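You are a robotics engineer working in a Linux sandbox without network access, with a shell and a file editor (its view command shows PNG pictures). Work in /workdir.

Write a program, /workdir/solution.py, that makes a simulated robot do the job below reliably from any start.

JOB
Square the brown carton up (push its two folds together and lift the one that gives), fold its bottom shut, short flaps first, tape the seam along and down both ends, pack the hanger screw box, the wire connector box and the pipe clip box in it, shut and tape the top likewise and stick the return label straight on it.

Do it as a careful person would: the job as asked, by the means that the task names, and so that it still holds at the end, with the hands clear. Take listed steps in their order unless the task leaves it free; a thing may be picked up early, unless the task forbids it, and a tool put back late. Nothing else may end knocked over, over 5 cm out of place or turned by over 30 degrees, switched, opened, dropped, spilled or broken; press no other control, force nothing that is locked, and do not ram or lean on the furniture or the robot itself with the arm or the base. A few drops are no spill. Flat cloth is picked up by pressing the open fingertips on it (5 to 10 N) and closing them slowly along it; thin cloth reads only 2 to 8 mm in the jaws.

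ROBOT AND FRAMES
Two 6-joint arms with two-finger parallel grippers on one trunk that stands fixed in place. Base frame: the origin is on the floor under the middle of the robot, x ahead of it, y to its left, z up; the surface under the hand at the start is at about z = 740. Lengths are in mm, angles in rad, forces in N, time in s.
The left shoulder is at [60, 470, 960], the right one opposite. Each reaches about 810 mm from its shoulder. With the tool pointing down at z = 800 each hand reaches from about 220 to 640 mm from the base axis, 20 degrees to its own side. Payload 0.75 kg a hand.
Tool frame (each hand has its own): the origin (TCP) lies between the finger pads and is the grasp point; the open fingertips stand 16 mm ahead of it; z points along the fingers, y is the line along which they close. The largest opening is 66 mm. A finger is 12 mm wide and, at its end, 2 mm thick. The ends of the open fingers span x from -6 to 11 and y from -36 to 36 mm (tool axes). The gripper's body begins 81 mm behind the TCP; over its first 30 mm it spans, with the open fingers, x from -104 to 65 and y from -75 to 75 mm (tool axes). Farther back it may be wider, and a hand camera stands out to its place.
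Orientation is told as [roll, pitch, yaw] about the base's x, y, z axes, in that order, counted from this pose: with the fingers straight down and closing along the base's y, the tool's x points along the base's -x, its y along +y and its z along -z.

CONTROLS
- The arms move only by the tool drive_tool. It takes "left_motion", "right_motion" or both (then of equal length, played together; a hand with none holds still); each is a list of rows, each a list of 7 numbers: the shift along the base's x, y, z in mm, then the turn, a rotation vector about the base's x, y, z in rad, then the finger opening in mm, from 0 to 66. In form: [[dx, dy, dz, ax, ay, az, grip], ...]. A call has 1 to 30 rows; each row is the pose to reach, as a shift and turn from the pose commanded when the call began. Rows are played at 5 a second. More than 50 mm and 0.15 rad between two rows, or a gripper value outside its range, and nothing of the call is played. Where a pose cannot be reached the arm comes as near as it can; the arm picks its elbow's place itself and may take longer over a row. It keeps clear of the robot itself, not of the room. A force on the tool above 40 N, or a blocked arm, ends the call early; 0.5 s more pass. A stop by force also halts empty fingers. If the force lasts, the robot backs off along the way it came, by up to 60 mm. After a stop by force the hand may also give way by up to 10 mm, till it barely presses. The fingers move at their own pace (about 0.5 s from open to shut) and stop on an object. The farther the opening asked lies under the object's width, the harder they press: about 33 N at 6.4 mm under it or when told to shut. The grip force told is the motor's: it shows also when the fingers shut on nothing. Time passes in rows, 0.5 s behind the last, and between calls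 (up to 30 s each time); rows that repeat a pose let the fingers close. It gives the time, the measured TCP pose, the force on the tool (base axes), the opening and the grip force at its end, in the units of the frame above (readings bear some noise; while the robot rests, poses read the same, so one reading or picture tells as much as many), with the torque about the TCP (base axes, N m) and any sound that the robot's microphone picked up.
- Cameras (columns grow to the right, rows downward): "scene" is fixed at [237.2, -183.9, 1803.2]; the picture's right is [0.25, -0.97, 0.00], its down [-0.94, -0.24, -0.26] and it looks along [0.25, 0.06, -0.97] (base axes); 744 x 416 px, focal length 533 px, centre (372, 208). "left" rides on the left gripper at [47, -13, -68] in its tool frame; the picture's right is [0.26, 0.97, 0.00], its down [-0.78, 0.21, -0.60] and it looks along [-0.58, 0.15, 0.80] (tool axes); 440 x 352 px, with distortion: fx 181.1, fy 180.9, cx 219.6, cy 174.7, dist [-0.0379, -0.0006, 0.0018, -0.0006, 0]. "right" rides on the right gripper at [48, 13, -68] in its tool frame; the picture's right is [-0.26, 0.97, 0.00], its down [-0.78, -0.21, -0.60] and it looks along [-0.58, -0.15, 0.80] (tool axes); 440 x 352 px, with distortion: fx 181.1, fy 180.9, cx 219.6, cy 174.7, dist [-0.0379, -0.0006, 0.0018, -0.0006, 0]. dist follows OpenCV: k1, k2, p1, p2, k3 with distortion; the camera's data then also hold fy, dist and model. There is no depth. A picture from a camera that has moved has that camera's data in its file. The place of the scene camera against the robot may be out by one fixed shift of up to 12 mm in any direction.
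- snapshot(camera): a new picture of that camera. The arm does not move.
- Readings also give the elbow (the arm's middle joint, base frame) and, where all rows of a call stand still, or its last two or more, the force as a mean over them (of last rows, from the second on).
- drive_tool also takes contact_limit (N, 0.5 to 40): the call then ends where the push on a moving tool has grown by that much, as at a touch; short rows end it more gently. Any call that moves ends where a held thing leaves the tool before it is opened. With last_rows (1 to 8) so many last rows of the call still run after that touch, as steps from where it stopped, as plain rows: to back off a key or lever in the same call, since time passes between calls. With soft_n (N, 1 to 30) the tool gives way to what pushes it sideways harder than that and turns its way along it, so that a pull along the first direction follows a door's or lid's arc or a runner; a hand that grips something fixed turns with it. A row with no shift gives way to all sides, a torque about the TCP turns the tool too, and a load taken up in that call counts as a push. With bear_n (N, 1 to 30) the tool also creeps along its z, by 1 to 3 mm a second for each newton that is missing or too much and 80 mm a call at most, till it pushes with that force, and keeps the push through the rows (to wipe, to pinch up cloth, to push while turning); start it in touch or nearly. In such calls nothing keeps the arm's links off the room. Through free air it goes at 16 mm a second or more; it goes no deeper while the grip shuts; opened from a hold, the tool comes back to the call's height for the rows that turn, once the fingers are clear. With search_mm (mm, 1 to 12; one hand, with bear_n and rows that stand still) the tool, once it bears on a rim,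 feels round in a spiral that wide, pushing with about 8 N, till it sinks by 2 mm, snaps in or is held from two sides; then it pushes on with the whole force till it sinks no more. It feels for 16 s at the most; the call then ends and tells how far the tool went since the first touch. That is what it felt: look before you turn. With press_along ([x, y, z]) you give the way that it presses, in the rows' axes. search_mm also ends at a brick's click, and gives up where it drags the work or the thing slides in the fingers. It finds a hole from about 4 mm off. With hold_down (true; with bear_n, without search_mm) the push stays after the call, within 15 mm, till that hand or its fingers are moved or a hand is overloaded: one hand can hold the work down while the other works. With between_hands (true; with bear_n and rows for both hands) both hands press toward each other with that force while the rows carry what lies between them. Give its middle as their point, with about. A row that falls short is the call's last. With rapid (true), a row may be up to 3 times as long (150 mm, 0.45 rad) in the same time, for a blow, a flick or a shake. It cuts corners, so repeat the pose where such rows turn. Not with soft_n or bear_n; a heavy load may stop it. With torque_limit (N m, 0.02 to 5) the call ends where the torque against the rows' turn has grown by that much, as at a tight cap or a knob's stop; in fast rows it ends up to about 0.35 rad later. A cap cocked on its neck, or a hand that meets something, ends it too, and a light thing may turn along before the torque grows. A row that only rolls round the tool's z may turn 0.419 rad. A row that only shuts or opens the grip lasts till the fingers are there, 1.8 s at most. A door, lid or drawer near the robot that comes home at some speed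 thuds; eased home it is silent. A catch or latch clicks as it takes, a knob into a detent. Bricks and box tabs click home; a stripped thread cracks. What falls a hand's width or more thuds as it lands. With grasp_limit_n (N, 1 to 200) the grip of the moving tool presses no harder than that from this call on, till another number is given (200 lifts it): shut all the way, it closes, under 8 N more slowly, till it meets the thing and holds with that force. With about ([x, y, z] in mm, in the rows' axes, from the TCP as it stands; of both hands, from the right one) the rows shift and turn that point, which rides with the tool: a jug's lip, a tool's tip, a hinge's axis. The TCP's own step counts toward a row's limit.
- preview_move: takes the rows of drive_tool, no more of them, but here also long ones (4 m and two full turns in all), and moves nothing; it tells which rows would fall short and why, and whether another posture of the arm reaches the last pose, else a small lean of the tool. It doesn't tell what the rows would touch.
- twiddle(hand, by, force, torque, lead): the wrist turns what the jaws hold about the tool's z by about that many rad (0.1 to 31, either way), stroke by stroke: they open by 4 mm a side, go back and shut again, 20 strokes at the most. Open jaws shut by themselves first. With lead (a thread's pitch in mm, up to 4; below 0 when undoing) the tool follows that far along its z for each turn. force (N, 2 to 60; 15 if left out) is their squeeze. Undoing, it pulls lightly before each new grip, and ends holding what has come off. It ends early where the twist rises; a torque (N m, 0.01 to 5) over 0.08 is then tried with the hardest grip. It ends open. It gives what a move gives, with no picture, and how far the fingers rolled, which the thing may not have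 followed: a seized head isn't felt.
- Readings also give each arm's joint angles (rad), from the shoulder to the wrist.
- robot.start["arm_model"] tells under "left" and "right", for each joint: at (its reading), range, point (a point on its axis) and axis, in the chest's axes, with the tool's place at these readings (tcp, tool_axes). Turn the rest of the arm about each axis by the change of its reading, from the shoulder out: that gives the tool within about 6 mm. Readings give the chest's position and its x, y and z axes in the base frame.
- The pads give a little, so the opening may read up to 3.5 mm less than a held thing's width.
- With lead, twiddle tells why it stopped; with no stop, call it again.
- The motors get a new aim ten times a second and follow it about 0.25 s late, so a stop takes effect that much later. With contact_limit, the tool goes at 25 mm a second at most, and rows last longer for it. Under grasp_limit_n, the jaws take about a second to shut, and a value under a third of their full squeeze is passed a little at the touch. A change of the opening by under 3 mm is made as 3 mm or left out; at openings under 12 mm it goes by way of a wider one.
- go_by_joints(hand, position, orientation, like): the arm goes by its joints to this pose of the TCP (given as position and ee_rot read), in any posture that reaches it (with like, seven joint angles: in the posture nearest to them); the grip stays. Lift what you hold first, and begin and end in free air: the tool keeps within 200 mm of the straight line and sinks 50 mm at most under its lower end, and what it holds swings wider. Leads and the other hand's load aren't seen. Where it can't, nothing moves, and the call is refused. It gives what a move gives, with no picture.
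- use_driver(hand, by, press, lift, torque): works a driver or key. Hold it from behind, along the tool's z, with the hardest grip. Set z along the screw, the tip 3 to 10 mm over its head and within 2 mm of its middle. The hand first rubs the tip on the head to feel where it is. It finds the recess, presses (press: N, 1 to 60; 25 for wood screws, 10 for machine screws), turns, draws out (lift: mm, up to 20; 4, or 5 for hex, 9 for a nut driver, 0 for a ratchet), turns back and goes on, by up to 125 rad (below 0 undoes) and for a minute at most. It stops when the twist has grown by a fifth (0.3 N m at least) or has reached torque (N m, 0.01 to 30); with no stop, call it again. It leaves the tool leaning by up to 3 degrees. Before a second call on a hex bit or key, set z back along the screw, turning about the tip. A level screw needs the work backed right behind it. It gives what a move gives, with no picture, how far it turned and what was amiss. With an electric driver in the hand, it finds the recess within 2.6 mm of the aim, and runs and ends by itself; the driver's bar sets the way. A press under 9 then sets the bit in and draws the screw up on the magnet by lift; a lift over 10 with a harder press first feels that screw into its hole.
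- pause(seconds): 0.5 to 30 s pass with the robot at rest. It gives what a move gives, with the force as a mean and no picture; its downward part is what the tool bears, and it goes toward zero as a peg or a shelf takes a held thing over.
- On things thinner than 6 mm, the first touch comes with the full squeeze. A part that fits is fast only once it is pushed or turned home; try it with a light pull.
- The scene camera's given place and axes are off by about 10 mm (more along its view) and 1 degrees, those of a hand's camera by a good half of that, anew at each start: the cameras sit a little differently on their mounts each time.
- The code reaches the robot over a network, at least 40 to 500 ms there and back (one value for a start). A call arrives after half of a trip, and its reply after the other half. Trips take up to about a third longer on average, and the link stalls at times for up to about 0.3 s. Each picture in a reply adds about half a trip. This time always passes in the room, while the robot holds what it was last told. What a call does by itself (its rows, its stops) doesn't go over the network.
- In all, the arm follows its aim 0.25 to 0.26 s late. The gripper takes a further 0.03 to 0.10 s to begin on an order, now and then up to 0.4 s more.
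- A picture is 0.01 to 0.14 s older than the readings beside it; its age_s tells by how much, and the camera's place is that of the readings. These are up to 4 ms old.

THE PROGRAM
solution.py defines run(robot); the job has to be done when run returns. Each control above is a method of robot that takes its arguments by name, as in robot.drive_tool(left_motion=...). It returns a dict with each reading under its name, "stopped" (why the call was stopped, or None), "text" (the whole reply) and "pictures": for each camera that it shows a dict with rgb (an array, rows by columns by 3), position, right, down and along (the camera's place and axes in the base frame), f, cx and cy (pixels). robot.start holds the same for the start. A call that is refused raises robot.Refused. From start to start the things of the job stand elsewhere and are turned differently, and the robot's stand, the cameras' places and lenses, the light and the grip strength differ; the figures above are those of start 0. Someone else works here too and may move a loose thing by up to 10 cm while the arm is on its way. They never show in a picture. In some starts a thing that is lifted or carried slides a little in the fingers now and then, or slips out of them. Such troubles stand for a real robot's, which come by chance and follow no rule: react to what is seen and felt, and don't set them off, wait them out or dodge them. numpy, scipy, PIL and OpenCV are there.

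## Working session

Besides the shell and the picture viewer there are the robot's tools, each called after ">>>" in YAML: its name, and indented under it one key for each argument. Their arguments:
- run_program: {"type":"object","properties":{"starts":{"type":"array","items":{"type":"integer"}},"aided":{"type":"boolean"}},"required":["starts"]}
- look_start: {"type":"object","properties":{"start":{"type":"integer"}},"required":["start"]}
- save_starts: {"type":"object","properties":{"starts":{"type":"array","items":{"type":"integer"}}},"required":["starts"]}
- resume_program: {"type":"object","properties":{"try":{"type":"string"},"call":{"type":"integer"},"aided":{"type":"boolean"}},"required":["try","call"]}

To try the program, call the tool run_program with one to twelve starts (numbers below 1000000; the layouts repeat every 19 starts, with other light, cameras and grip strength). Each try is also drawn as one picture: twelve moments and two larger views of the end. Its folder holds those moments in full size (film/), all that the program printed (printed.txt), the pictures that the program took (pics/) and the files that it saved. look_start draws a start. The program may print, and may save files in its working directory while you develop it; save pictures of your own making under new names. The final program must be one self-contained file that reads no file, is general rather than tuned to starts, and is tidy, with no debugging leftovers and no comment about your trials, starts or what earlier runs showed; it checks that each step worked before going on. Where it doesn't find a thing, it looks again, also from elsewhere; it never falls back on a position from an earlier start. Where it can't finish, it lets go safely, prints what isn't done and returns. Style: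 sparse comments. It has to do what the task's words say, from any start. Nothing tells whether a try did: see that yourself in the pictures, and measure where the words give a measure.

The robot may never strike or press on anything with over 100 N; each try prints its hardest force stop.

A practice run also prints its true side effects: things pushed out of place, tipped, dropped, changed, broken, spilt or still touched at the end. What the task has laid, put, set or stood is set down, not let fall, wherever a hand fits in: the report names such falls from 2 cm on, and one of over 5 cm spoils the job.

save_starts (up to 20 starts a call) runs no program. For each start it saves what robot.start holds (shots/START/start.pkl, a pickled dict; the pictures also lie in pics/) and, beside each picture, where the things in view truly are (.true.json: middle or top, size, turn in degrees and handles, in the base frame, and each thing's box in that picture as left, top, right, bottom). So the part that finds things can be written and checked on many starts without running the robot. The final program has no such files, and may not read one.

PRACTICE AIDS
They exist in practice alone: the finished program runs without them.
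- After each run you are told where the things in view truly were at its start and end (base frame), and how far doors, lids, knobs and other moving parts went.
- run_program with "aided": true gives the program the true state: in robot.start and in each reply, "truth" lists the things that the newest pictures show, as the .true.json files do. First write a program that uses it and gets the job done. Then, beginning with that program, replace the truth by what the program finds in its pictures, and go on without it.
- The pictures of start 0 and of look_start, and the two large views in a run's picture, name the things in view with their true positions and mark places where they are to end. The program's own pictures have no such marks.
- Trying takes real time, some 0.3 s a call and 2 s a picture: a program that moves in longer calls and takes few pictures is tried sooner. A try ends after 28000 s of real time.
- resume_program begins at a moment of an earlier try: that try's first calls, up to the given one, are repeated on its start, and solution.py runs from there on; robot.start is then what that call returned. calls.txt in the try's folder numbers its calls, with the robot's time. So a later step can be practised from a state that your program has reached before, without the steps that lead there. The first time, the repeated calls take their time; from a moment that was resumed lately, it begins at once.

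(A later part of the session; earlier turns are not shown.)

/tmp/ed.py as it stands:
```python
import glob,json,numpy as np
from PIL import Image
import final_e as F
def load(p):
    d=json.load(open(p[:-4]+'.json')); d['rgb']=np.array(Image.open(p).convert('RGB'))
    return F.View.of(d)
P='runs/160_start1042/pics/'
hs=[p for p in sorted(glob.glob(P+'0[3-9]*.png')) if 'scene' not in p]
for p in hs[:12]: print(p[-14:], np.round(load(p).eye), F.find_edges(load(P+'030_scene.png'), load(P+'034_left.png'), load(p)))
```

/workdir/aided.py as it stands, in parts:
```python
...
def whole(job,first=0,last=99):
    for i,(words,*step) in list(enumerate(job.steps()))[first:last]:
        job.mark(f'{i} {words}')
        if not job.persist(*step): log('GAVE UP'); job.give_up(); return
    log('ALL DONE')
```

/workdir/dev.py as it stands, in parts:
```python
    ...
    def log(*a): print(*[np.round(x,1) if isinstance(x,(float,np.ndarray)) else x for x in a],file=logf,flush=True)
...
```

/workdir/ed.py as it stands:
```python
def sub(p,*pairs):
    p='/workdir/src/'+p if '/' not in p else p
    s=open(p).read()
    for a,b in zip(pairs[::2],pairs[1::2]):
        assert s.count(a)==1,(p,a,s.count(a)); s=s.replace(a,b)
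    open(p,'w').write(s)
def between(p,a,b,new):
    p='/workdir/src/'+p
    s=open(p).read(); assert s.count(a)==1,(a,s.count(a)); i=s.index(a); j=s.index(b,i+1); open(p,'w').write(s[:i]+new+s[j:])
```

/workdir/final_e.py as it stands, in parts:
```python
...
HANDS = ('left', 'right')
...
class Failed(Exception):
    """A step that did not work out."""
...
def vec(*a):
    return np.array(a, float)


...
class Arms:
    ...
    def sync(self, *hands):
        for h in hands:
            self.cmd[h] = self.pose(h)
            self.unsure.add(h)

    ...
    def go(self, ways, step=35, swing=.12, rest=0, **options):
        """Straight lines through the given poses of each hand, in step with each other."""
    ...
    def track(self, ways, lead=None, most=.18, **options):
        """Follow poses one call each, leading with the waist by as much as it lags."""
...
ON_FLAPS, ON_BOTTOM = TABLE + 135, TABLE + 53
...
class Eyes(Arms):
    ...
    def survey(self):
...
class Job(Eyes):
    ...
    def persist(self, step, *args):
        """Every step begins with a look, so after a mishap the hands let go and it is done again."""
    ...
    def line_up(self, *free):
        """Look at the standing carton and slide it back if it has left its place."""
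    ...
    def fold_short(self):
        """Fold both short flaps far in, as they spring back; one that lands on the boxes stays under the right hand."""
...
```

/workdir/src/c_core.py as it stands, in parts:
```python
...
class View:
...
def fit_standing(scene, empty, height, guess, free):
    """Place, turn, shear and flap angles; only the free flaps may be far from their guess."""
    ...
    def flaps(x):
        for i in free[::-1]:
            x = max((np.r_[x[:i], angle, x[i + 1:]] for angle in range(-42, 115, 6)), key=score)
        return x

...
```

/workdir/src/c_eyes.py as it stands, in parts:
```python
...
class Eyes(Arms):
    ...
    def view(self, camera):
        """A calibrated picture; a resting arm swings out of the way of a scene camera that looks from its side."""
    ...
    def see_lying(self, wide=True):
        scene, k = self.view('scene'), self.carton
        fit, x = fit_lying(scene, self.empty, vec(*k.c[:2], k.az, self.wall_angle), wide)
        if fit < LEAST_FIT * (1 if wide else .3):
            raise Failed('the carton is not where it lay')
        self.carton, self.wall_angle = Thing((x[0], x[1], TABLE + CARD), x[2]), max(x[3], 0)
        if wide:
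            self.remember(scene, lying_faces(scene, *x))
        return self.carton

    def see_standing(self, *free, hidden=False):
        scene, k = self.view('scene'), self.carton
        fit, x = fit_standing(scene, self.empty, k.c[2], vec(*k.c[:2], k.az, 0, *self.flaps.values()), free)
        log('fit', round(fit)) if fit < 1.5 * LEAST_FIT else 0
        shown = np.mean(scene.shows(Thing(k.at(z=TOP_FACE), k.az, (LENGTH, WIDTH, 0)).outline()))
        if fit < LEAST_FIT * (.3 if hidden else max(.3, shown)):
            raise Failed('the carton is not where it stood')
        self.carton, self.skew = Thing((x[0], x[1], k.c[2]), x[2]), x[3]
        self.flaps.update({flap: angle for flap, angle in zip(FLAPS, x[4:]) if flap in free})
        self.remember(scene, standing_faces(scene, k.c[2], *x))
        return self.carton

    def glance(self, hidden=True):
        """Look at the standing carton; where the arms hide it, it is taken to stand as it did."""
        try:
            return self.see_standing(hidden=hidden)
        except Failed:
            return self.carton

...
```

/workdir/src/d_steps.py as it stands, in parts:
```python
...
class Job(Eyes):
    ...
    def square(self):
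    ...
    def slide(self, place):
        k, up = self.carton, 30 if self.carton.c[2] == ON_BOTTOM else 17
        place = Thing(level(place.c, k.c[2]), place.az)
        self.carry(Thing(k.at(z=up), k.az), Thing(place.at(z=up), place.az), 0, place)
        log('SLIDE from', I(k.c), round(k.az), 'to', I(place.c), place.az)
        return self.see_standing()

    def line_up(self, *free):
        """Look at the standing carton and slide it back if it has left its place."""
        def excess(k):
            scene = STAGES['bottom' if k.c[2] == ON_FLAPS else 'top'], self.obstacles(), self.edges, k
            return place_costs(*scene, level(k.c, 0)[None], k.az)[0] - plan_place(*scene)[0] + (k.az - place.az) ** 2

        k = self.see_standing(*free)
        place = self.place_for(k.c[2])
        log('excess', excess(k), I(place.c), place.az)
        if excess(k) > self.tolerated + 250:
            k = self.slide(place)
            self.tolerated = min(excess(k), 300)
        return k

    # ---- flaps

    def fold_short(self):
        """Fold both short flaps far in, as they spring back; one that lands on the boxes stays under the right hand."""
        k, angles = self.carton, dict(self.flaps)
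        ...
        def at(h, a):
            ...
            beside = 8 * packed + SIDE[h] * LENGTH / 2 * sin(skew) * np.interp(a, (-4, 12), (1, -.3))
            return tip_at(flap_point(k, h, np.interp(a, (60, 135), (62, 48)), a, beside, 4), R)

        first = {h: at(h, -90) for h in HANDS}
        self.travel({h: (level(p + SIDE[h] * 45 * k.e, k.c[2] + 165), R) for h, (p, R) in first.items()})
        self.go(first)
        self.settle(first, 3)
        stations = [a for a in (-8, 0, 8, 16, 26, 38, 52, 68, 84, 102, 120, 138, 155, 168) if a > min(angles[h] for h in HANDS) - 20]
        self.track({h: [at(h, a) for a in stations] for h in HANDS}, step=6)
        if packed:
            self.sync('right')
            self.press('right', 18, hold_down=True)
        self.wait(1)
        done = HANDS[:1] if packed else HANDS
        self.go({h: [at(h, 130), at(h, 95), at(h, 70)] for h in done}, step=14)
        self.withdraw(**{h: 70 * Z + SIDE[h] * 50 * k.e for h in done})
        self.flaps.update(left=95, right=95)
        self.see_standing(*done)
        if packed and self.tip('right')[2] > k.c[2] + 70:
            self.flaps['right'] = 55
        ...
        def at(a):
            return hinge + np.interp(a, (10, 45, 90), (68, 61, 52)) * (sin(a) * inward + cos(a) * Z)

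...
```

View /workdir/v/a.png

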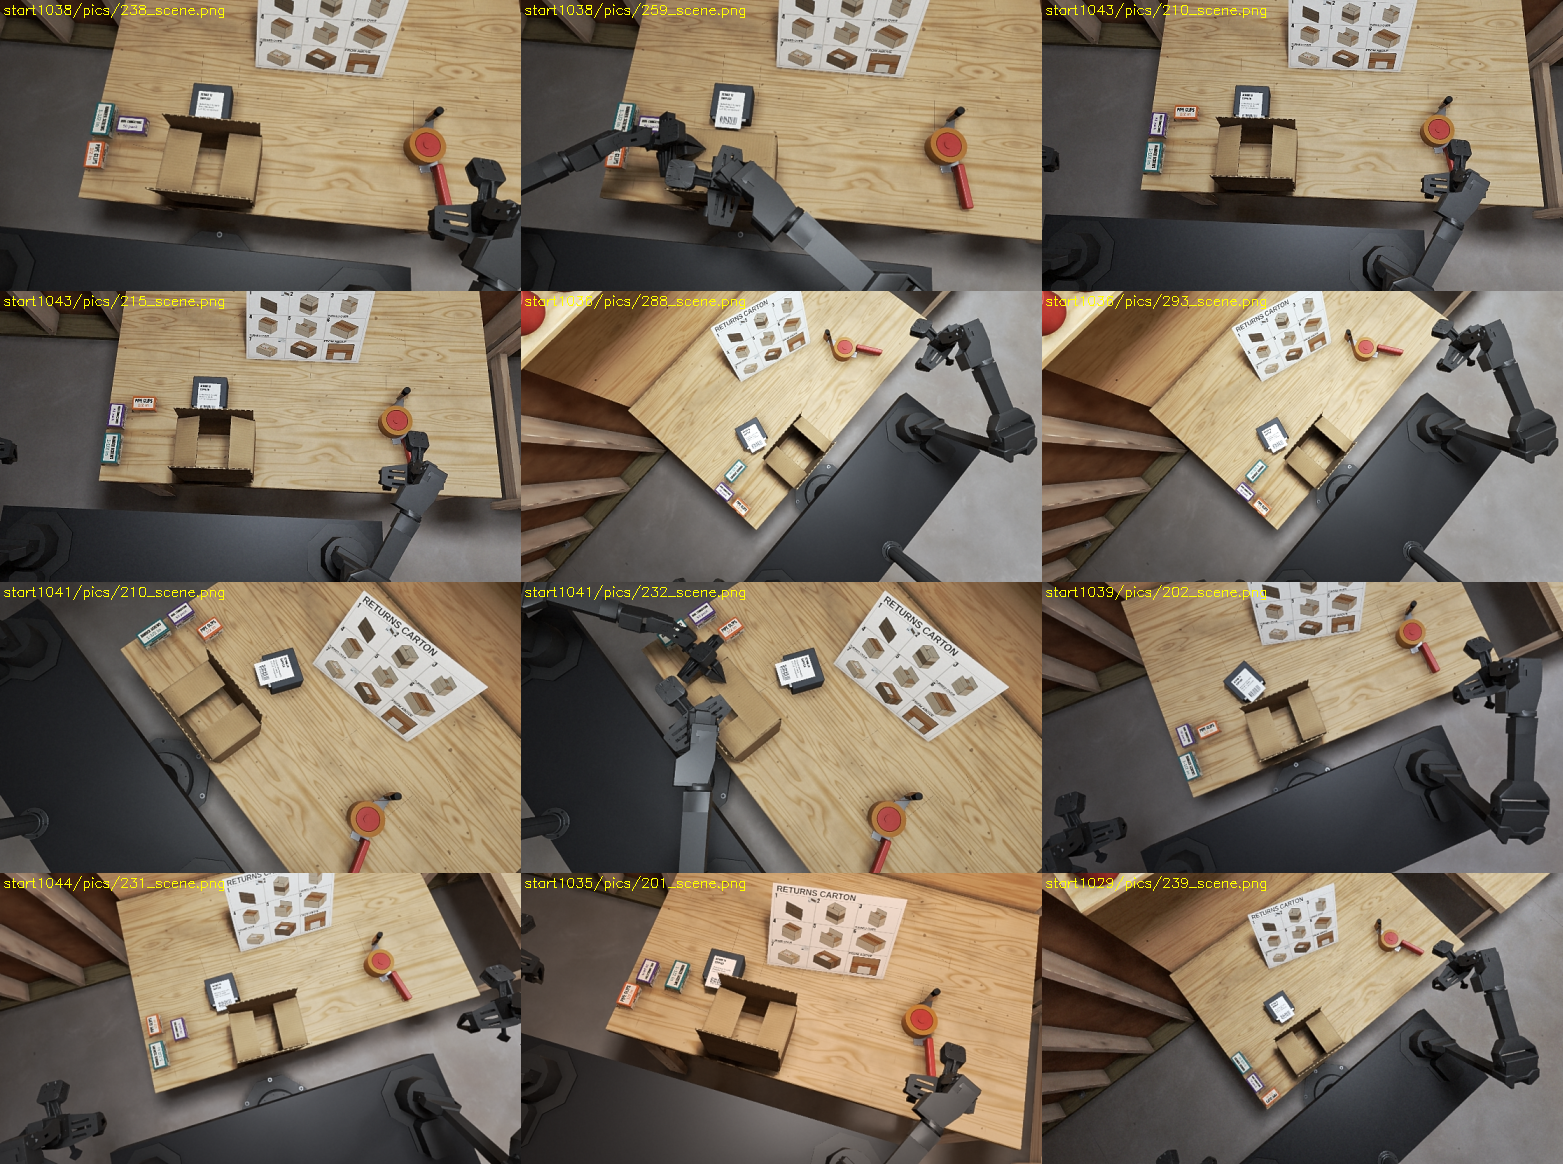

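```bash
cd /workdir && cat > /tmp/e1.py <<'E'
from ed import sub
sub('src/d_steps.py',
"""        self.track({h: [at(h, a) for a in stations] for h in HANDS}, step=6)
        if packed:
            self.sync('right')
""",
"""        lead, stood = None, self.carton
        # Pushed from both ends, the open carton may shear instead; that is caught while it can still be set square.
        while not packed and self.attempt < 6 and stations[0] < 60:
            a = stations.pop(0)
            lead = self.track({h: [at(h, a)] for h in HANDS}, lead, step=6)
            if a > 10:
                self.flaps.update(left=a, right=a)
                turn = self.glance().az - stood.az
                log('    fold', a, round(turn, 1), round(self.skew, 1), I(self.carton.c - stood.c))
                if max(abs(turn), abs(self.skew)) > 12:
                    self.go({h: [at(h, 0), first[h]] for h in HANDS}, step=8)
                    self.flaps.update(left=0, right=0)
                    raise Failed('the carton gives way under its short flaps')
        self.track({h: [at(h, a) for a in stations] for h in HANDS}, lead, step=6)
        if packed:
            self.sync('right')
""",
"""        if excess(k) > self.tolerated + 250:
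            k = self.slide(place)
            self.tolerated = min(excess(k), 300)
        return k
""",
"""        if excess(k) > self.tolerated + 250:
            k = self.slide(place)
            self.tolerated = min(excess(k), 300)
        for _ in range(2):
            log('skew', round(self.skew, 1))
            if abs(self.skew) > 4.5 and k.c[2] == ON_FLAPS and min(self.flaps[h] for h in HANDS) < 60:
                k = self.slide(place)
        return k
""",
"slide it back if it has left its place.","slide it back if it has left its place or is out of square.")
sub('src/c_eyes.py',"vec(*k.c[:2], k.az, 0, *self.flaps.values()), free)","vec(*k.c[:2], k.az, shear, *self.flaps.values()), free)",
"        scene, k = self.view('scene'), self.carton\n        fit, x = fit_standing(","        scene, k, shear = self.view('scene'), self.carton, self.skew / 2 * (abs(self.skew) > 8)\n        fit, x = fit_standing(")
E
PYTHONPATH=.:$PYTHONPATH python3 /tmp/e1.py; cat cfg_full.py; sed -n '/    def steps/,$p' src/d_steps.py; cat stub_solution.py; sed -n 1,60p aided.py
```

```text
s/034_left.png [ 314.  209. 1114.] (np.float64(308.0), np.float64(338.0))
s/046_left.png [ 378.   28. 1089.] (np.float64(308.0), np.float64(354.0))
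s/050_left.png [ 327.   64. 1109.] (np.float64(308.0), np.float64(344.0))
/054_right.png [ 250. -127. 1111.] (np.float64(262.0), np.float64(338.0))
s/058_left.png [ 244.   80. 1114.] (np.float64(246.0), np.float64(338.0))
s/062_left.png [ 250.  298. 1121.] (np.float64(252.0), np.float64(338.0))
/066_right.png [ 352. -126. 1097.] (np.float64(308.0), np.float64(338.0))
s/070_left.png [ 351.  297. 1103.] (np.float64(308.0), np.float64(342.0))
/073_right.png [ 272. -623. 1102.] (np.float64(308.0), np.float64(338.0))
s/077_left.png [411. 118. 923.] (np.float64(294.0), np.float64(338.0))
exec(open('/workdir/aided.py').read())
def main(s):
    s.watch=1
    whole(s,int(s.stepname[0]) if s.stepname[:1].isdigit() else 0)
    def steps(self):
        return [('clear the table', self.clear_table), ('square the carton up', self.stand_up), ('shut and tape its bottom', self.seal),
                ('turn it over', self.turn_over), ('open its top', self.spread_flap),
                *[(f'pack the {name}', self.pack_box, name) for name in PACKING],
                ('shut and tape its top', self.seal), ('stick the label on', self.stick_label)]
import sys
sys.path.insert(0, '/workdir')
from dev import run
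class Aided(Job):
    """Own perception throughout; the truth, where there is one, is only logged."""
    watch=0
    def snap(s,c): return s.view(c)
    def has(s,n): return n in getattr(s,'seen',())
    def tstand(s):
        T={n:s.truth[n] for n in s.seen}; g=s.carton; cs=[]
        for n,t in T.items():
            if n.endswith('flap') and n.split()[0] in('front','back') and 'axis' in t and abs(t['axis'][2])<.2:
                pv=vec(*t['pivot']); az=wrap(azimuth(t['axis'])-90,180)+90; f=heading(az-90); cs.append((pv-np.sign((pv-g.c)@f)*87*f,az))
        if not cs: return None,{}
        k=Thing(level(np.mean([c for c,_ in cs],0),g.c[2]),np.mean([a for _,a in cs])); ang={}
        for n in FLAPS:
            m=f"{n} {'bottom' if g.c[2]>850 else 'top'} flap"
            if m in T:
                d=k.local(vec(*T[m]['pivot'])); ang[('left' if d[0]>0 else 'right') if n in('left','right') else ('back' if d[1]>0 else 'front')]=T[m]['now']
        return k,ang
    def shear(s): T=s.truth; return [T[k]['now'] if k!='back wall' else 180-T[k]['now'] for k in ('left wall','right wall','back wall') if s.has(k)][:1]
    def see_standing(s,*free,**kw):
        g=s.carton
        try: super().see_standing(*free,**kw)
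        finally:
            k=s.carton; t,ang=s.tstand()
            log('  standing',I(k.c),'%.0f'%k.az,'moved',I((k.c-g.c)[:2]),'err',I([*(k.c-t.c)[:2],k.az-t.az]) if t else '?',' '.join(f"{n[0]}{'*'*(n in free)}{s.flaps[n]:.0f}/{ang.get(n,np.nan):.0f}".replace('/nan','') for n in FLAPS),s.shear())
        return k
    def see_lying(s,wide=True):
        try: super().see_lying(wide)
        finally:
            k=s.carton; t=s.truth['inside'] if s.has('inside') else None
            log('  lying',I(k.c),'%.0f'%k.az,'ang %.0f'%s.wall_angle,s.shear(),'err',I([*(k.c-vec(*t['top'])-45*heading(t['yaw']+90))[:2],wrap(k.az-t['yaw']-180)]) if t else '?')
        return k
    def survey(s):
        super().survey(); log('  edges',I(s.edges),'carton',I(s.carton.c),'%.0f'%s.carton.az,'label',I(s.label.c),'%.0f'%s.label.az,'gun',I(s.gun.c),'%.0f'%s.gun.az,[I(b.c[:2]) for b in s.boxes.values()])
    def tgun(s,hand):
        t=s.truth['red tape gun']; c=vec(*t['centre']); h=vec(*t['handles'][0]); a=unit(c-h); R=s.pose(hand)[1]
        w=unit(np.cross(a,-SIDE[hand]*R[:,1])); u=turn(w,-10.3)@a; return h,np.stack([u,np.cross(w,u),w],1)
    def gst(s,tag,hand):
        txt=''
        if s.watch and s.truth:
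            s.snap('scene'); k=s.tstand()[0]
            if s.has('red tape gun'):
                k=s.tk=k or getattr(s,'tk',s.carton); o,A=s.tgun(hand); txt=f"true {I(k.local(o+A@ROLLER_AT)*(SIDE[hand],1,1))} slope {np.degrees(np.arctan2(-A[2,0],-SIDE[hand]*A[:,0]@k.e)):.0f} carton {I([*s.carton.local(k.c)[:2],k.az-s.carton.az])}"
        log('  ',str((tuple(round(x) for x in tag[0]),tag[1])),'est',I(s.roller(hand)),txt,'g%.0f'%s.opening(hand),*(('holder',I(s.carton.local(s.tip(HANDS[hand=='left']))),I(s.carton.axes@s.force(HANDS[hand=='left'])),'F',I(s.carton.axes@s.force(hand))) if s.watch else ()))
    def gpose(s,hand):
        if not(s.watch and s.truth): return
        s.snap('right')
        if s.has('red tape gun'):
            o,A=s.tgun(hand); R=s.pose(hand)[1]; log('   gun',hand,'true lean %.0f'%np.degrees(np.arctan2(A[:,0]@R[:,0],A[:,0]@R[:,2])),'off',I((o-s.tip(hand))@A),'held',I(s.held),'g%.0f'%s.opening(hand))
    def lab(s,tag):
        if not(s.watch and s.truth): return
        s.snap('scene'); k=s.tstand()[0] or s.carton
        if s.has('return label'): t=s.truth['return label']; log('  ',tag,I(k.local(vec(*t['centre']))),'yaw',round(wrap(t['yaw']+90-k.az,180)),'tilt',t['tilt'],s.sounds); s.sounds.clear()
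def whole(job,first=0,last=99):
    for i,(words,*step) in list(enumerate(job.steps()))[first:last]:
        job.mark(f'{i} {words}')
        if not job.persist(*step): log('GAVE UP'); job.give_up(); return
    log('ALL DONE')
Traceback (most recent call last):
  File "/tmp/e1.py", line 1, in <module>
    from ed import sub
ImportError: cannot import name 'sub' from 'ed' (/tmp/ed.py)
```

```bash
cd /workdir && rm /tmp/ed.py && PYTHONPATH=.:$PYTHONPATH python3 /tmp/e1.py && cat > cfg.py <<'E'
exec(open('/workdir/aided.py').read())
def main(s):
    s.watch=0
    if s.hiders:
        s.survey(); return
    whole(s,0,2)
    wrong=[(12,-12)[int(s.edges[1]+s.edges[0])//2%2]]*3
    def step():
        s.line_up(*HANDS)
        if wrong and not s.attempt or wrong and 0:
            s.skew=wrong.pop(); log('PROVOKE',s.skew)
        s.fold_short()
    log('RESULT',s.persist(step))
E
python3 build.py final_e.py && python3 -c "import final_e" && cp stub_solution.py solution.py; grep -n "stood\b" src/d_steps.py
```

```text
2447 lines
555:        lead, stood = None, self.carton
562:                turn = self.glance().az - stood.az
563:                log('    fold', a, round(turn, 1), round(self.skew, 1), I(self.carton.c - stood.c))
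```

>>> run_program:
  starts: [1042,1037,1024,1026,1035,1039]
  aided: true

```text
start 1042: the program ran to its end; ended at 139 s after 52 calls; force stops 0; side effects: none; picture: runs/161_start1042/film.png
truly, at the start (base frame, mm): brown carton middle [420.0, -265.0, 742.0], turned -90.0 degrees; hanger screw box middle [275.0, -30.0, 760.0], turned 95.0 degrees; brown carton inside top [375.0, -265.0, 828.0], turned -90.0 degrees; wire connector box middle [435.0, 76.0, 760.0], turned -72.0 degrees; pipe clip box middle [405.0, -83.0, 758.0], turned -132.0 degrees; return label middle [520.0, -20.0, 815.0], turned -90.0 degrees; brown carton left bottom flap middle [330.0, -230.0, 749.0], turned to 0.0 degrees (shut 90.0, open 0.0); brown carton front bottom flap middle [326.0, -265.0, 742.0], turned to 0.0 degrees (shut 90.0, open 0.0); brown carton left wall middle [420.0, -230.0, 749.0], turned to 2.0 degrees (shut 90.0, open 0.0); brown carton back bottom flap middle [326.0, -435.0, 752.0], turned to 0.0 degrees (shut 90.0, open 0.0); brown carton back wall middle [420.0, -435.0, 752.0], turned to 178.0 degrees (shut 90.0, open 0.0); brown carton left top flap middle [510.0, -230.0, 749.0], turned to 0.0 degrees (shut 90.0, open 0.0); brown carton front top flap middle [514.0, -265.0, 742.0], turned to 0.0 degrees (shut 90.0, open 0.0); brown carton right bottom flap middle [330.0, -470.0, 745.0], turned to -0.0 degrees (shut 90.0, open 0.0); brown carton right wall middle [420.0, -470.0, 745.0], turned to 2.0 degrees (shut 90.0, open 0.0); brown carton back top flap middle [514.0, -435.0, 752.0], turned to 0.0 degrees (shut 90.0, open 0.0)
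truly, at the end (base frame, mm): brown carton middle [420.0, -265.0, 742.0], turned -90.0 degrees; hanger screw box middle [275.0, -30.0, 760.0], turned 95.0 degrees; brown carton inside top [375.0, -265.0, 828.0], turned -90.0 degrees; wire connector box middle [435.0, 76.0, 760.0], turned -72.0 degrees; pipe clip box middle [405.0, -83.0, 758.0], turned -132.0 degrees; return label middle [520.0, -20.0, 815.0], turned -90.0 degrees; brown carton right bottom flap middle [330.0, -470.0, 745.0], turned to -0.0 degrees (shut 90.0, open 0.0); brown carton back bottom flap middle [326.0, -435.0, 752.0], turned to 0.0 degrees (shut 90.0, open 0.0); brown carton right wall middle [420.0, -470.0, 745.0], turned to 2.0 degrees (shut 90.0, open 0.0); brown carton back wall middle [420.0, -435.0, 752.0], turned to 178.0 degrees (shut 90.0, open 0.0); red tape gun middle [444.0, -696.0, 769.0], turned 10.0 degrees; brown carton right top flap middle [510.0, -470.0, 745.0], turned to -0.0 degrees (shut 90.0, open 0.0)
truly, parts that move: brown carton left bottom flap turns from 90 (shut) to 0 (open) degrees: 0 at the start, 0 to 0 on the way, 0 at the end; brown carton front bottom flap turns from 90 (shut) to 0 (open) degrees: 0 at the start, 0 to 0 on the way, 0 at the end; brown carton left wall turns from 90 (shut) to 0 (open) degrees: 2 at the start, 2 to 2 on the way, 2 at the end; brown carton back bottom flap turns from 90 (shut) to 0 (open) degrees: 0 at the start, 0 to 0 on the way, 0 at the end; brown carton back wall turns from 90 (shut) to 0 (open) degrees: 178 at the start, 178 to 178 on the way, 178 at the end; brown carton left top flap turns from 90 (shut) to 0 (open) degrees: 0 at the start, 0 to 0 on the way, 0 at the end; brown carton front top flap turns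 from 90 (shut) to 0 (open) degrees: 0 at the start, 0 to 0 on the way, 0 at the end; brown carton right bottom flap turns from 90 (shut) to 0 (open) degrees: -0 at the start, -0 to -0 on the way, -0 at the end

start 1037: the program ran to its end; ended at 430 s after 244 calls; force stops 1, the hardest at 40 N; side effects: none; picture: runs/161_start1037/film.png
truly, at the start (base frame, mm): brown carton middle [451.0, -206.0, 742.0], turned -83.0 degrees; hanger screw box middle [375.0, 135.0, 760.0], turned -91.0 degrees; brown carton inside top [407.0, -211.0, 828.0], turned -83.0 degrees; wire connector box middle [500.0, 114.0, 760.0], turned -157.0 degrees; pipe clip box middle [458.0, -4.0, 758.0], turned 168.0 degrees; return label middle [652.0, 80.0, 815.0], turned -107.0 degrees; brown carton left bottom flap middle [358.0, -182.0, 749.0], turned to 0.0 degrees (shut 90.0, open 0.0); brown carton front bottom flap middle [358.0, -218.0, 742.0], turned to 0.0 degrees (shut 90.0, open 0.0); brown carton left wall middle [447.0, -171.0, 749.0], turned to 2.0 degrees (shut 90.0, open 0.0); brown carton back bottom flap middle [380.0, -386.0, 752.0], turned to 0.0 degrees (shut 90.0, open 0.0); brown carton left top flap middle [536.0, -159.0, 749.0], turned to 0.0 degrees (shut 90.0, open 0.0); brown carton back wall middle [473.0, -374.0, 752.0], turned to 178.0 degrees (shut 90.0, open 0.0); brown carton front top flap middle [544.0, -194.0, 742.0], turned to 0.0 degrees (shut 90.0, open 0.0); brown carton back top flap middle [566.0, -362.0, 752.0], turned to 0.0 degrees (shut 90.0, open 0.0)
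truly, at the end (base frame, mm): brown carton middle [339.0, -32.0, 876.0], turned -92.0 degrees; hanger screw box middle [459.0, 387.0, 760.0], turned -1.0 degrees; brown carton inside top [426.0, -35.0, 921.0], turned -92.0 degrees; wire connector box middle [548.0, 281.0, 760.0], turned 180.0 degrees; pipe clip box middle [575.0, 385.0, 758.0], turned 180.0 degrees; return label middle [652.0, 80.0, 815.0], turned -107.0 degrees; red tape gun middle [541.0, -622.0, 769.0], turned -9.0 degrees
truly, parts that move: brown carton left bottom flap turns from 90 (shut) to 0 (open) degrees: 0 at the start, -0.2 to 162.9 on the way, 93.6 at the end; brown carton front bottom flap turns from 90 (shut) to 0 (open) degrees: 0 at the start, -0.5 to 1.7 on the way, 1.2 at the end; brown carton left wall turns from 90 (shut) to 0 (open) degrees: 2 at the start, 2 to 135 on the way, 88.9 at the end; brown carton back bottom flap turns from 90 (shut) to 0 (open) degrees: 0 at the start, -0.3 to 0.1 on the way, -0.3 at the end; brown carton left top flap turns from 90 (shut) to 0 (open) degrees: 0 at the start, -0.2 to 0 on the way, -0.2 at the end; brown carton back wall turns from 90 (shut) to 0 (open) degrees: 178 at the start, 45 to 178 on the way, 91.1 at the end; brown carton front top flap turns from 90 (shut) to 0 (open) degrees: 0 at the start, -0.2 to 3.4 on the way, 1.7 at the end; brown carton back top flap turns from 90 (shut) to 0 (open) degrees: 0 at the start, -0.3 to 2.1 on the way, -0 at the end

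start 1024: the program ran to its end; ended at 370 s after 217 calls; force stops 0; side effects: none; picture: runs/161_start1024/film.png
truly, at the start (base frame, mm): brown carton middle [511.0, -266.0, 742.0], turned -81.0 degrees; hanger screw box middle [329.0, -19.0, 760.0], turned 95.0 degrees; brown carton inside top [466.0, -273.0, 828.0], turned -81.0 degrees; wire connector box middle [490.0, 113.0, 760.0], turned 65.0 degrees; pipe clip box middle [444.0, -80.0, 758.0], turned -81.0 degrees; return label middle [570.0, -20.0, 815.0], turned -90.0 degrees; brown carton back bottom flap middle [443.0, -448.0, 752.0], turned to 0.0 degrees (shut 90.0, open 0.0); brown carton front bottom flap middle [418.0, -280.0, 742.0], turned to 0.0 degrees (shut 90.0, open 0.0); label feeder middle [596.0, -20.0, 777.0], turned -90.0 degrees; brown carton back wall middle [536.0, -434.0, 752.0], turned to 178.0 degrees (shut 90.0, open 0.0); brown carton left bottom flap middle [416.0, -245.0, 749.0], turned to 0.0 degrees (shut 90.0, open 0.0); brown carton left wall middle [505.0, -231.0, 749.0], turned to 2.0 degrees (shut 90.0, open 0.0); brown carton back top flap middle [629.0, -420.0, 752.0], turned to 0.0 degrees (shut 90.0, open 0.0); brown carton front top flap middle [603.0, -252.0, 742.0], turned to 0.0 degrees (shut 90.0, open 0.0); brown carton left top flap middle [594.0, -218.0, 749.0], turned to 0.0 degrees (shut 90.0, open 0.0); red tape gun middle [494.0, -696.0, 769.0], turned 10.0 degrees
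truly, at the end (base frame, mm): brown carton middle [285.0, -55.0, 876.0], turned -96.0 degrees; hanger screw box middle [393.0, 311.0, 760.0], turned 180.0 degrees; brown carton inside top [371.0, -63.0, 921.0], turned -96.0 degrees; wire connector box middle [514.0, 311.0, 760.0], turned -180.0 degrees; pipe clip box middle [544.0, 218.0, 758.0], turned -89.0 degrees; return label middle [570.0, -20.0, 815.0], turned -90.0 degrees; red tape gun middle [494.0, -696.0, 769.0], turned 10.0 degrees
truly, parts that move: brown carton back bottom flap turns from 90 (shut) to 0 (open) degrees: 0 at the start, -0.3 to 0.1 on the way, -0.1 at the end; brown carton front bottom flap turns from 90 (shut) to 0 (open) degrees: 0 at the start, -0.2 to 0.1 on the way, -0.2 at the end; brown carton back wall turns from 90 (shut) to 0 (open) degrees: 178 at the start, 45 to 178 on the way, 89.4 at the end; brown carton left bottom flap turns from 90 (shut) to 0 (open) degrees: 0 at the start, -0.1 to 162.7 on the way, 92.7 at the end; brown carton left wall turns from 90 (shut) to 0 (open) degrees: 2 at the start, 2 to 135 on the way, 90.6 at the end; brown carton back top flap turns from 90 (shut) to 0 (open) degrees: 0 at the start, -0.3 to 1.7 on the way, -0.3 at the end; brown carton front top flap turns from 90 (shut) to 0 (open) degrees: 0 at the start, -0.1 to 3.9 on the way, 2.1 at the end; brown carton left top flap turns from 90 (shut) to 0 (open) degrees: 0 at the start, -0.1 to 0 on the way, -0.1 at the end

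start 1026: the program ran to its end; ended at 462 s after 269 calls; force stops 1, the hardest at 45 N; side effects: none; picture: runs/161_start1026/film.png
truly, at the start (base frame, mm): hanger screw box middle [381.0, 138.0, 760.0], turned -74.0 degrees; brown carton inside top [468.0, -283.0, 828.0], turned -90.0 degrees; wire connector box middle [427.0, -35.0, 760.0], turned -73.0 degrees; pipe clip box middle [330.0, -58.0, 758.0], turned -64.0 degrees; return label middle [630.0, -71.0, 815.0], turned -107.0 degrees; brown carton left bottom flap middle [423.0, -248.0, 749.0], turned to 0.0 degrees (shut 90.0, open 0.0); brown carton front bottom flap middle [419.0, -283.0, 742.0], turned to 0.0 degrees (shut 90.0, open 0.0); brown carton left wall middle [513.0, -248.0, 749.0], turned to 2.0 degrees (shut 90.0, open 0.0); brown carton back bottom flap middle [419.0, -453.0, 752.0], turned to 0.0 degrees (shut 90.0, open 0.0); brown carton back wall middle [513.0, -453.0, 752.0], turned to 178.0 degrees (shut 90.0, open 0.0); brown carton left top flap middle [603.0, -248.0, 749.0], turned to 0.0 degrees (shut 90.0, open 0.0); brown carton front top flap middle [607.0, -283.0, 742.0], turned to 0.0 degrees (shut 90.0, open 0.0); brown carton back top flap middle [606.0, -453.0, 752.0], turned to 0.0 degrees (shut 90.0, open 0.0); label feeder middle [655.0, -78.0, 777.0], turned -107.0 degrees
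truly, at the end (base frame, mm): brown carton middle [301.0, -58.0, 876.0], turned -92.0 degrees; hanger screw box middle [522.0, 310.0, 760.0], turned 0.0 degrees; brown carton inside top [388.0, -62.0, 921.0], turned -92.0 degrees; wire connector box middle [513.0, 219.0, 760.0], turned -89.0 degrees; pipe clip box middle [401.0, 311.0, 758.0], turned 0.0 degrees; return label middle [630.0, -71.0, 815.0], turned -107.0 degrees; red tape gun middle [528.0, -696.0, 769.0], turned 9.0 degrees
truly, parts that move: brown carton left bottom flap turns from 90 (shut) to 0 (open) degrees: 0 at the start, -0.1 to 163 on the way, 102.3 at the end; brown carton front bottom flap turns from 90 (shut) to 0 (open) degrees: 0 at the start, -8 to 0 on the way, -1.5 at the end; brown carton left wall turns from 90 (shut) to 0 (open) degrees: 2 at the start, 2 to 135 on the way, 87.7 at the end; brown carton back bottom flap turns from 90 (shut) to 0 (open) degrees: 0 at the start, -6.9 to 0.1 on the way, -1.5 at the end; brown carton back wall turns from 90 (shut) to 0 (open) degrees: 178 at the start, 45 to 178 on the way, 92.3 at the end; brown carton left top flap turns from 90 (shut) to 0 (open) degrees: 0 at the start, -1.4 to 0 on the way, -1.2 at the end; brown carton front top flap turns from 90 (shut) to 0 (open) degrees: 0 at the start, -1.9 to 6.3 on the way, 1.8 at the end; brown carton back top flap turns from 90 (shut) to 0 (open) degrees: 0 at the start, -1 to 13.2 on the way, 0 at the end

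start 1035: the program ran to its end; ended at 729 s after 343 calls; force stops 0; side effects: none; picture: runs/161_start1035/film.png
truly, at the start (base frame, mm): brown carton middle [460.0, -228.0, 742.0], turned -86.0 degrees; hanger screw box middle [366.0, 9.0, 760.0], turned 63.0 degrees; brown carton inside top [416.0, -232.0, 828.0], turned -86.0 degrees; wire connector box middle [389.0, 156.0, 760.0], turned 180.0 degrees; pipe clip box middle [484.0, -45.0, 758.0], turned -179.0 degrees; return label middle [559.0, 74.0, 815.0], turned -88.0 degrees; brown carton back wall middle [473.0, -398.0, 752.0], turned to 178.0 degrees (shut 90.0, open 0.0); brown carton back bottom flap middle [379.0, -405.0, 752.0], turned to 0.0 degrees (shut 90.0, open 0.0); brown carton front bottom flap middle [366.0, -235.0, 742.0], turned to 0.0 degrees (shut 90.0, open 0.0); brown carton back top flap middle [566.0, -391.0, 752.0], turned to 0.0 degrees (shut 90.0, open 0.0); brown carton left wall middle [457.0, -193.0, 749.0], turned to 2.0 degrees (shut 90.0, open 0.0); brown carton left bottom flap middle [368.0, -200.0, 749.0], turned to 0.0 degrees (shut 90.0, open 0.0); brown carton front top flap middle [554.0, -221.0, 742.0], turned to 0.0 degrees (shut 90.0, open 0.0); brown carton left top flap middle [547.0, -187.0, 749.0], turned to 0.0 degrees (shut 90.0, open 0.0); label feeder middle [585.0, 75.0, 777.0], turned -88.0 degrees; red tape gun middle [563.0, -632.0, 769.0], turned 13.0 degrees
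truly, at the end (base frame, mm): brown carton middle [301.0, -59.0, 876.0], turned -90.0 degrees; hanger screw box middle [525.0, 227.0, 760.0], turned 180.0 degrees; brown carton inside top [388.0, -59.0, 921.0], turned -90.0 degrees; wire connector box middle [509.0, 331.0, 760.0], turned -180.0 degrees; pipe clip box middle [393.0, 361.0, 758.0], turned 179.0 degrees; return label middle [559.0, 74.0, 815.0], turned -88.0 degrees
truly, parts that move: brown carton back wall turns from 90 (shut) to 0 (open) degrees: 178 at the start, 45 to 178 on the way, 92.3 at the end; brown carton back bottom flap turns from 90 (shut) to 0 (open) degrees: 0 at the start, -1 to 0.1 on the way, -1 at the end; brown carton front bottom flap turns from 90 (shut) to 0 (open) degrees: 0 at the start, -0.9 to 0.1 on the way, -0.9 at the end; brown carton back top flap turns from 90 (shut) to 0 (open) degrees: 0 at the start, 0 to 1.2 on the way, 0 at the end; brown carton left wall turns from 90 (shut) to 0 (open) degrees: 2 at the start, 2 to 135 on the way, 87.7 at the end; brown carton left bottom flap turns from 90 (shut) to 0 (open) degrees: 0 at the start, -0.1 to 163 on the way, 104 at the end; brown carton front top flap turns from 90 (shut) to 0 (open) degrees: 0 at the start, 0 to 4.2 on the way, 1.4 at the end; brown carton left top flap turns from 90 (shut) to 0 (open) degrees: 0 at the start, -0.1 to 0 on the way, -0.1 at the end

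start 1039: the program ran to its end; ended at 354 s after 207 calls; force stops 1, the hardest at 40 N; side effects: none; picture: runs/161_start1039/film.png
truly, at the start (base frame, mm): brown carton middle [450.0, -238.0, 742.0], turned -85.0 degrees; hanger screw box middle [342.0, 116.0, 760.0], turned 77.0 degrees; brown carton inside top [406.0, -242.0, 828.0], turned -85.0 degrees; wire connector box middle [474.0, 124.0, 760.0], turned 95.0 degrees; pipe clip box middle [354.0, -37.0, 758.0], turned 9.0 degrees; return label middle [605.0, 19.0, 815.0], turned -66.0 degrees; brown carton left bottom flap middle [357.0, -211.0, 749.0], turned to 0.0 degrees (shut 90.0, open 0.0); brown carton front bottom flap middle [357.0, -246.0, 742.0], turned to 0.0 degrees (shut 90.0, open 0.0); brown carton left wall middle [447.0, -203.0, 749.0], turned to 2.0 degrees (shut 90.0, open 0.0); brown carton back bottom flap middle [372.0, -415.0, 752.0], turned to 0.0 degrees (shut 90.0, open 0.0); brown carton left top flap middle [536.0, -195.0, 749.0], turned to 0.0 degrees (shut 90.0, open 0.0); brown carton front top flap middle [543.0, -229.0, 742.0], turned to 0.0 degrees (shut 90.0, open 0.0); brown carton back wall middle [465.0, -407.0, 752.0], turned to 178.0 degrees (shut 90.0, open 0.0); label feeder middle [628.0, 29.0, 777.0], turned -66.0 degrees; brown carton back top flap middle [559.0, -399.0, 752.0], turned to 0.0 degrees (shut 90.0, open 0.0)
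truly, at the end (base frame, mm): brown carton middle [315.0, -86.0, 876.0], turned -80.0 degrees; hanger screw box middle [402.0, 359.0, 760.0], turned -179.0 degrees; brown carton inside top [401.0, -71.0, 921.0], turned -80.0 degrees; wire connector box middle [521.0, 331.0, 760.0], turned -179.0 degrees; pipe clip box middle [511.0, 241.0, 758.0], turned -89.0 degrees; return label middle [605.0, 19.0, 815.0], turned -66.0 degrees; red tape gun middle [527.0, -689.0, 769.0], turned 3.0 degrees
truly, parts that move: brown carton left bottom flap turns from 90 (shut) to 0 (open) degrees: 0 at the start, -0.1 to 163.8 on the way, 94 at the end; brown carton front bottom flap turns from 90 (shut) to 0 (open) degrees: 0 at the start, -1.1 to 1.6 on the way, 1 at the end; brown carton left wall turns from 90 (shut) to 0 (open) degrees: 2 at the start, 2 to 135 on the way, 87.8 at the end; brown carton back bottom flap turns from 90 (shut) to 0 (open) degrees: 0 at the start, -1.3 to 0.1 on the way, -1.3 at the end; brown carton left top flap turns from 90 (shut) to 0 (open) degrees: 0 at the start, -0.1 to 0 on the way, -0.1 at the end; brown carton front top flap turns from 90 (shut) to 0 (open) degrees: 0 at the start, -3.1 to 1.3 on the way, 0.6 at the end; brown carton back wall turns from 90 (shut) to 0 (open) degrees: 178 at the start, 45 to 178 on the way, 92.2 at the end; brown carton back top flap turns from 90 (shut) to 0 (open) degrees: 0 at the start, -0.6 to 4.9 on the way, -0.5 at the end
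```

```bash
cd /workdir && cp final_d.py solution.py; grep edges runs/161_start1042/log.txt; for s in 1037 1024 1026 1035 1039; do echo == $s; cat runs/161_start$s/printed.txt; grep -E "fold |PROVOKE|skew|SLIDE|RESULT|standing|Trouble" runs/161_start$s/log.txt | sed -n '/PROVOKE/,$p' | cut -c1-150 | head -70; done
```

```text
  edges (244,348) carton (429,-264,744) 91 label (298,322,815) -54 gun (461,-692,740) 12 ['(281,-28)', '(442,80)', '(410,-83)']
== 1037
PROVOKE 12
  standing (440,-36,875) 99 moved (4,3) err (6,6,1) l16/21 r16/20 f0/1 b0/0 [90.9]
    fold 16 9.7 1.0 (4,3,0)
  standing (440,-37,875) 98 moved (-0,-1) err (7,5,0) l26/31 r26/32 f0/1 b0/0 [91.6]
    fold 26 9.5 0.6 (3,1,0)
  standing (439,-42,875) 98 moved (-0,-5) err (7,-0,1) l38/43 r38/48 f0/0 b0/0 [92.4]
    fold 38 9.5 1.3 (3,-4,0)
  standing (438,-41,875) 98 moved (-1,2) err (6,1,1) l52/57 r52/60 f0/-0 b0/0 [92.4]
    fold 52 9.4 1.8 (2,-2,0)
  standing (444,-49,875) 99 moved (6,-8) err ? l*116 r*74 f0 b0 []
Trouble: a short flap stands up.
  standing (444,-49,875) 98 moved (0,-0) err ? l*118 r*72 f0 b0 []
  standing (437,-38,875) 89 moved (7,2) err (8,5,0) l118/49 r72/74 f0/2 b0/-0 [89.9]
SLIDE from (444,-49,875) 98 to (430,-40,875) 90
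  standing (437,-35,875) 88 moved (0,3) err ? l118 r72 f0 b0 []
skew 0.5
skew 0.5
  standing (433,-27,875) 90 moved (-4,8) err (5,19,2) l52/98 r52/74 f0/1 b0/-0 [90.2]
    fold 52 2.1 -0.9 (-4,8,0)
  standing (431,-31,875) 89 moved (-2,-4) err ? l*90 r*96 f0 b0 []
RESULT True
== 1024
PROVOKE -12
  standing (390,-58,875) 112 moved (-0,5) err (-0,10,1) l16/4 r16/4 f0/-0 b0/-0 [58.7]
    fold 16 21.2 -11.9 (-0,5,0)
Trouble: the carton gives way under its short flaps.
  standing (400,-70,875) 115 moved (9,-11) err ? l*-0 r*-1 f0 b0 []
  standing (383,-62,875) 88 moved (-7,-2) err (4,1,2) l-0/1 r-1/1 f0/-0 b0/-0 [91.0]
SLIDE from (400,-70,875) 115 to (390,-60,875) 90
  standing (379,-60,875) 84 moved (-3,2) err ? l-0 r-1 f0 b0 []
skew 2.6
skew 2.6
  standing (378,-60,875) 84 moved (-1,-0) err (3,4,0) l16/14 r16/16 f0/-0 b0/-0 [92.2]
    fold 16 -0.5 2.0 (-1,-0,0)
  standing (379,-60,875) 83 moved (1,0) err (4,5,0) l26/28 r26/28 f0/-0 b0/-0 [92.2]
    fold 26 -0.7 1.0 (-0,-0,0)
  standing (378,-60,875) 84 moved (-1,-0) err (4,5,0) l38/41 r38/41 f0/-0 b0/-0 [92.1]
    fold 38 -0.5 1.1 (-1,-0,0)
  standing (378,-61,875) 84 moved (-0,-1) err (4,3,0) l52/56 r52/54 f0/-0 b0/-0 [91.6]
    fold 52 -0.0 0.9 (-2,-1,0)
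  standing (376,-59,875) 85 moved (-1,3) err ? l*96 r*90 f0 b0 []
RESULT True
== 1026
PROVOKE -12
  standing (382,-61,875) 90 moved (-18,-0) err (-21,1,-17) l16/3 r16/3 f0/0 b0/0 [56.9]
    fold 16 3.3 -6.6 (-18,-0,0)
  standing (381,-57,875) 92 moved (-1,4) err (-24,5,-23) l26/3 r26/3 f0/-0 b0/-0 [50.4]
    fold 26 5.2 2.5 (-19,4,0)
  standing (381,-57,875) 92 moved (0,0) err (-19,-15,-32) l38/3 r38/2 f0/-1 b0/-1 [42.3]
    fold 38 5.2 2.5 (-19,4,0)
  standing (381,-57,875) 92 moved (0,0) err (-17,-18,-37) l52/3 r52/3 f0/-1 b0/-1 [36.2]
    fold 52 5.2 2.5 (-19,4,0)
  standing (410,-55,875) 122 moved (28,2) err ? l*4 r*44 f0 b0 []
Trouble: a short flap stands up.
  standing (410,-57,875) 121 moved (1,-2) err ? l*5 r*41 f0 b0 []
  standing (400,-66,875) 93 moved (5,-6) err (6,-9,-0) l5/1 r41/1 f0/-1 b0/-1 [82.8]
SLIDE from (410,-57,875) 121 to (395,-60,875) 90
  standing (396,-61,875) 87 moved (-4,4) err ? l5 r41 f0 b0 []
skew -4.0
skew -4.0
  standing (363,-49,875) 116 moved (-34,12) err (-7,22,-0) l16/2 r16/2 f0/-1 b0/-1 [56.1]
    fold 16 29.0 -1.3 (-34,12,0)
Trouble: the carton gives way under its short flaps.
  standing (361,-44,875) 115 moved (-2,5) err ? l*6 r*2 f0 b0 []
  standing (408,-48,875) 89 moved (13,12) err (6,12,1) l6/1 r2/1 f0/-1 b0/-1 [90.5]
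  standing (398,-57,875) 84 moved (-10,-9) err (4,11,1) l6/1 r2/1 f0/-1 b0/-1 [96.0]
SLIDE from (361,-44,875) 115 to (395,-60,875) 90
  standing (398,-67,875) 87 moved (0,-10) err ? l6 r2 f0 b0 []
skew -0.9
skew -0.9
  standing (397,-68,875) 87 moved (-1,-1) err (4,-1,-0) l16/15 r16/17 f0/-1 b0/-1 [87.6]
    fold 16 0.2 -1.9 (-1,-1,0)
  standing (396,-66,875) 88 moved (-1,2) err (5,-0,0) l26/30 r26/28 f0/-1 b0/-1 [87.3]
    fold 26 1.1 -3.3 (-2,2,0)
  standing (395,-65,875) 89 moved (-1,1) err (5,1,1) l38/42 r38/42 f0/-1 b0/-1 [87.2]
    fold 38 2.2 -5.1 (-3,2,0)
  standing (394,-69,875) 88 moved (-1,-4) err (5,-2,-0) l52/56 r52/57 f0/-1 b0/-1 [86.7]
    fold 52 0.7 -2.0 (-4,-1,0)
  standing (391,-66,875) 87 moved (-3,3) err ? l*103 r*99 f0 b0 []
RESULT True
== 1035
PROVOKE -12
  standing (390,-62,875) 107 moved (-3,2) err (-3,6,-1) l16/4 r16/4 f0/0 b0/-0 [57.8]
    fold 16 18.0 -19.9 (-3,2,0)
Trouble: the carton gives way under its short flaps.
  standing (401,-69,875) 104 moved (11,-7) err ? l*-0 r*6 f0 b0 []
  standing (392,-61,875) 91 moved (2,-1) err (5,5,1) l-0/1 r6/1 f0/0 b0/-0 [86.6]
  standing (390,-60,875) 87 moved (-2,1) err (5,3,0) l-0/1 r6/1 f0/0 b0/-0 [90.5]
SLIDE from (401,-69,875) 104 to (390,-60,875) 90
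  standing (389,-58,875) 82 moved (-1,2) err ? l-0 r6 f0 b0 []
skew 5.3
  standing (400,-63,875) 89 moved (10,-3) err (6,1,0) l-0/1 r6/1 f0/0 b0/-0 [88.9]
  standing (396,-61,875) 89 moved (-4,2) err (8,2,-0) l-0/1 r6/1 f0/0 b0/-0 [88.5]
SLIDE from (389,-58,875) 82 to (390,-60,875) 90
  standing (398,-60,875) 91 moved (2,1) err ? l-0 r6 f0 b0 []
skew -1.3
  standing (396,-60,875) 90 moved (-1,-0) err (4,4,-0) l16/14 r16/15 f0/0 b0/-0 [87.7]
    fold 16 -0.5 -0.9 (-1,-0,0)
  standing (399,-60,875) 90 moved (3,0) err (8,2,-0) l26/28 r26/28 f0/0 b0/-0 [87.6]
    fold 26 -0.8 -2.6 (2,0,0)
  standing (397,-61,875) 91 moved (-3,-1) err (7,2,0) l38/42 r38/42 f0/0 b0/-0 [87.6]
    fold 38 -0.2 -2.9 (-1,-1,0)
  standing (396,-61,875) 91 moved (-1,0) err (7,2,0) l52/57 r52/58 f0/-0 b0/-0 [87.2]
    fold 52 -0.0 -2.7 (-1,-0,0)
  standing (394,-59,875) 90 moved (-2,1) err ? l*105 r*98 f0 b0 []
RESULT True
== 1039
PROVOKE 12
  standing (396,-59,875) 95 moved (1,-2) err (-4,-2,-1) l16/18 r16/19 f0/0 b0/0 [92.1]
    fold 16 7.8 4.4 (1,-2,0)
  standing (397,-59,875) 96 moved (1,1) err (-3,-1,-1) l26/28 r26/32 f0/0 b0/0 [92.6]
    fold 26 8.2 0.6 (2,-2,0)
  standing (397,-57,875) 97 moved (-0,1) err (-3,1,-0) l38/42 r38/44 f0/-0 b0/-0 [93.3]
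    fold 38 8.9 1.8 (1,-1,0)
  standing (395,-59,875) 97 moved (-2,-2) err (-3,-0,-0) l52/56 r52/58 f0/-1 b0/-1 [93.0]
    fold 52 8.9 1.1 (-0,-3,0)
  standing (400,-75,875) 99 moved (4,-15) err ? l*56 r*92 f0 b0 []
Trouble: a short flap stands up.
  standing (401,-77,875) 100 moved (1,-2) err ? l*54 r*90 f0 b0 []
skew -0.6
skew -0.6
  standing (400,-73,875) 100 moved (-1,3) err (-3,1,-1) l38/53 r38/83 f0/1 b0/-1 [88.0]
    fold 38 0.1 -2.6 (-1,3,0)
  standing (401,-80,875) 99 moved (1,-7) err (-3,-3,-1) l52/58 r52/83 f0/1 b0/-1 [87.9]
    fold 52 -0.6 -1.0 (0,-3,0)
  standing (397,-75,875) 99 moved (-3,5) err ? l*98 r*94 f0 b0 []
RESULT True
```

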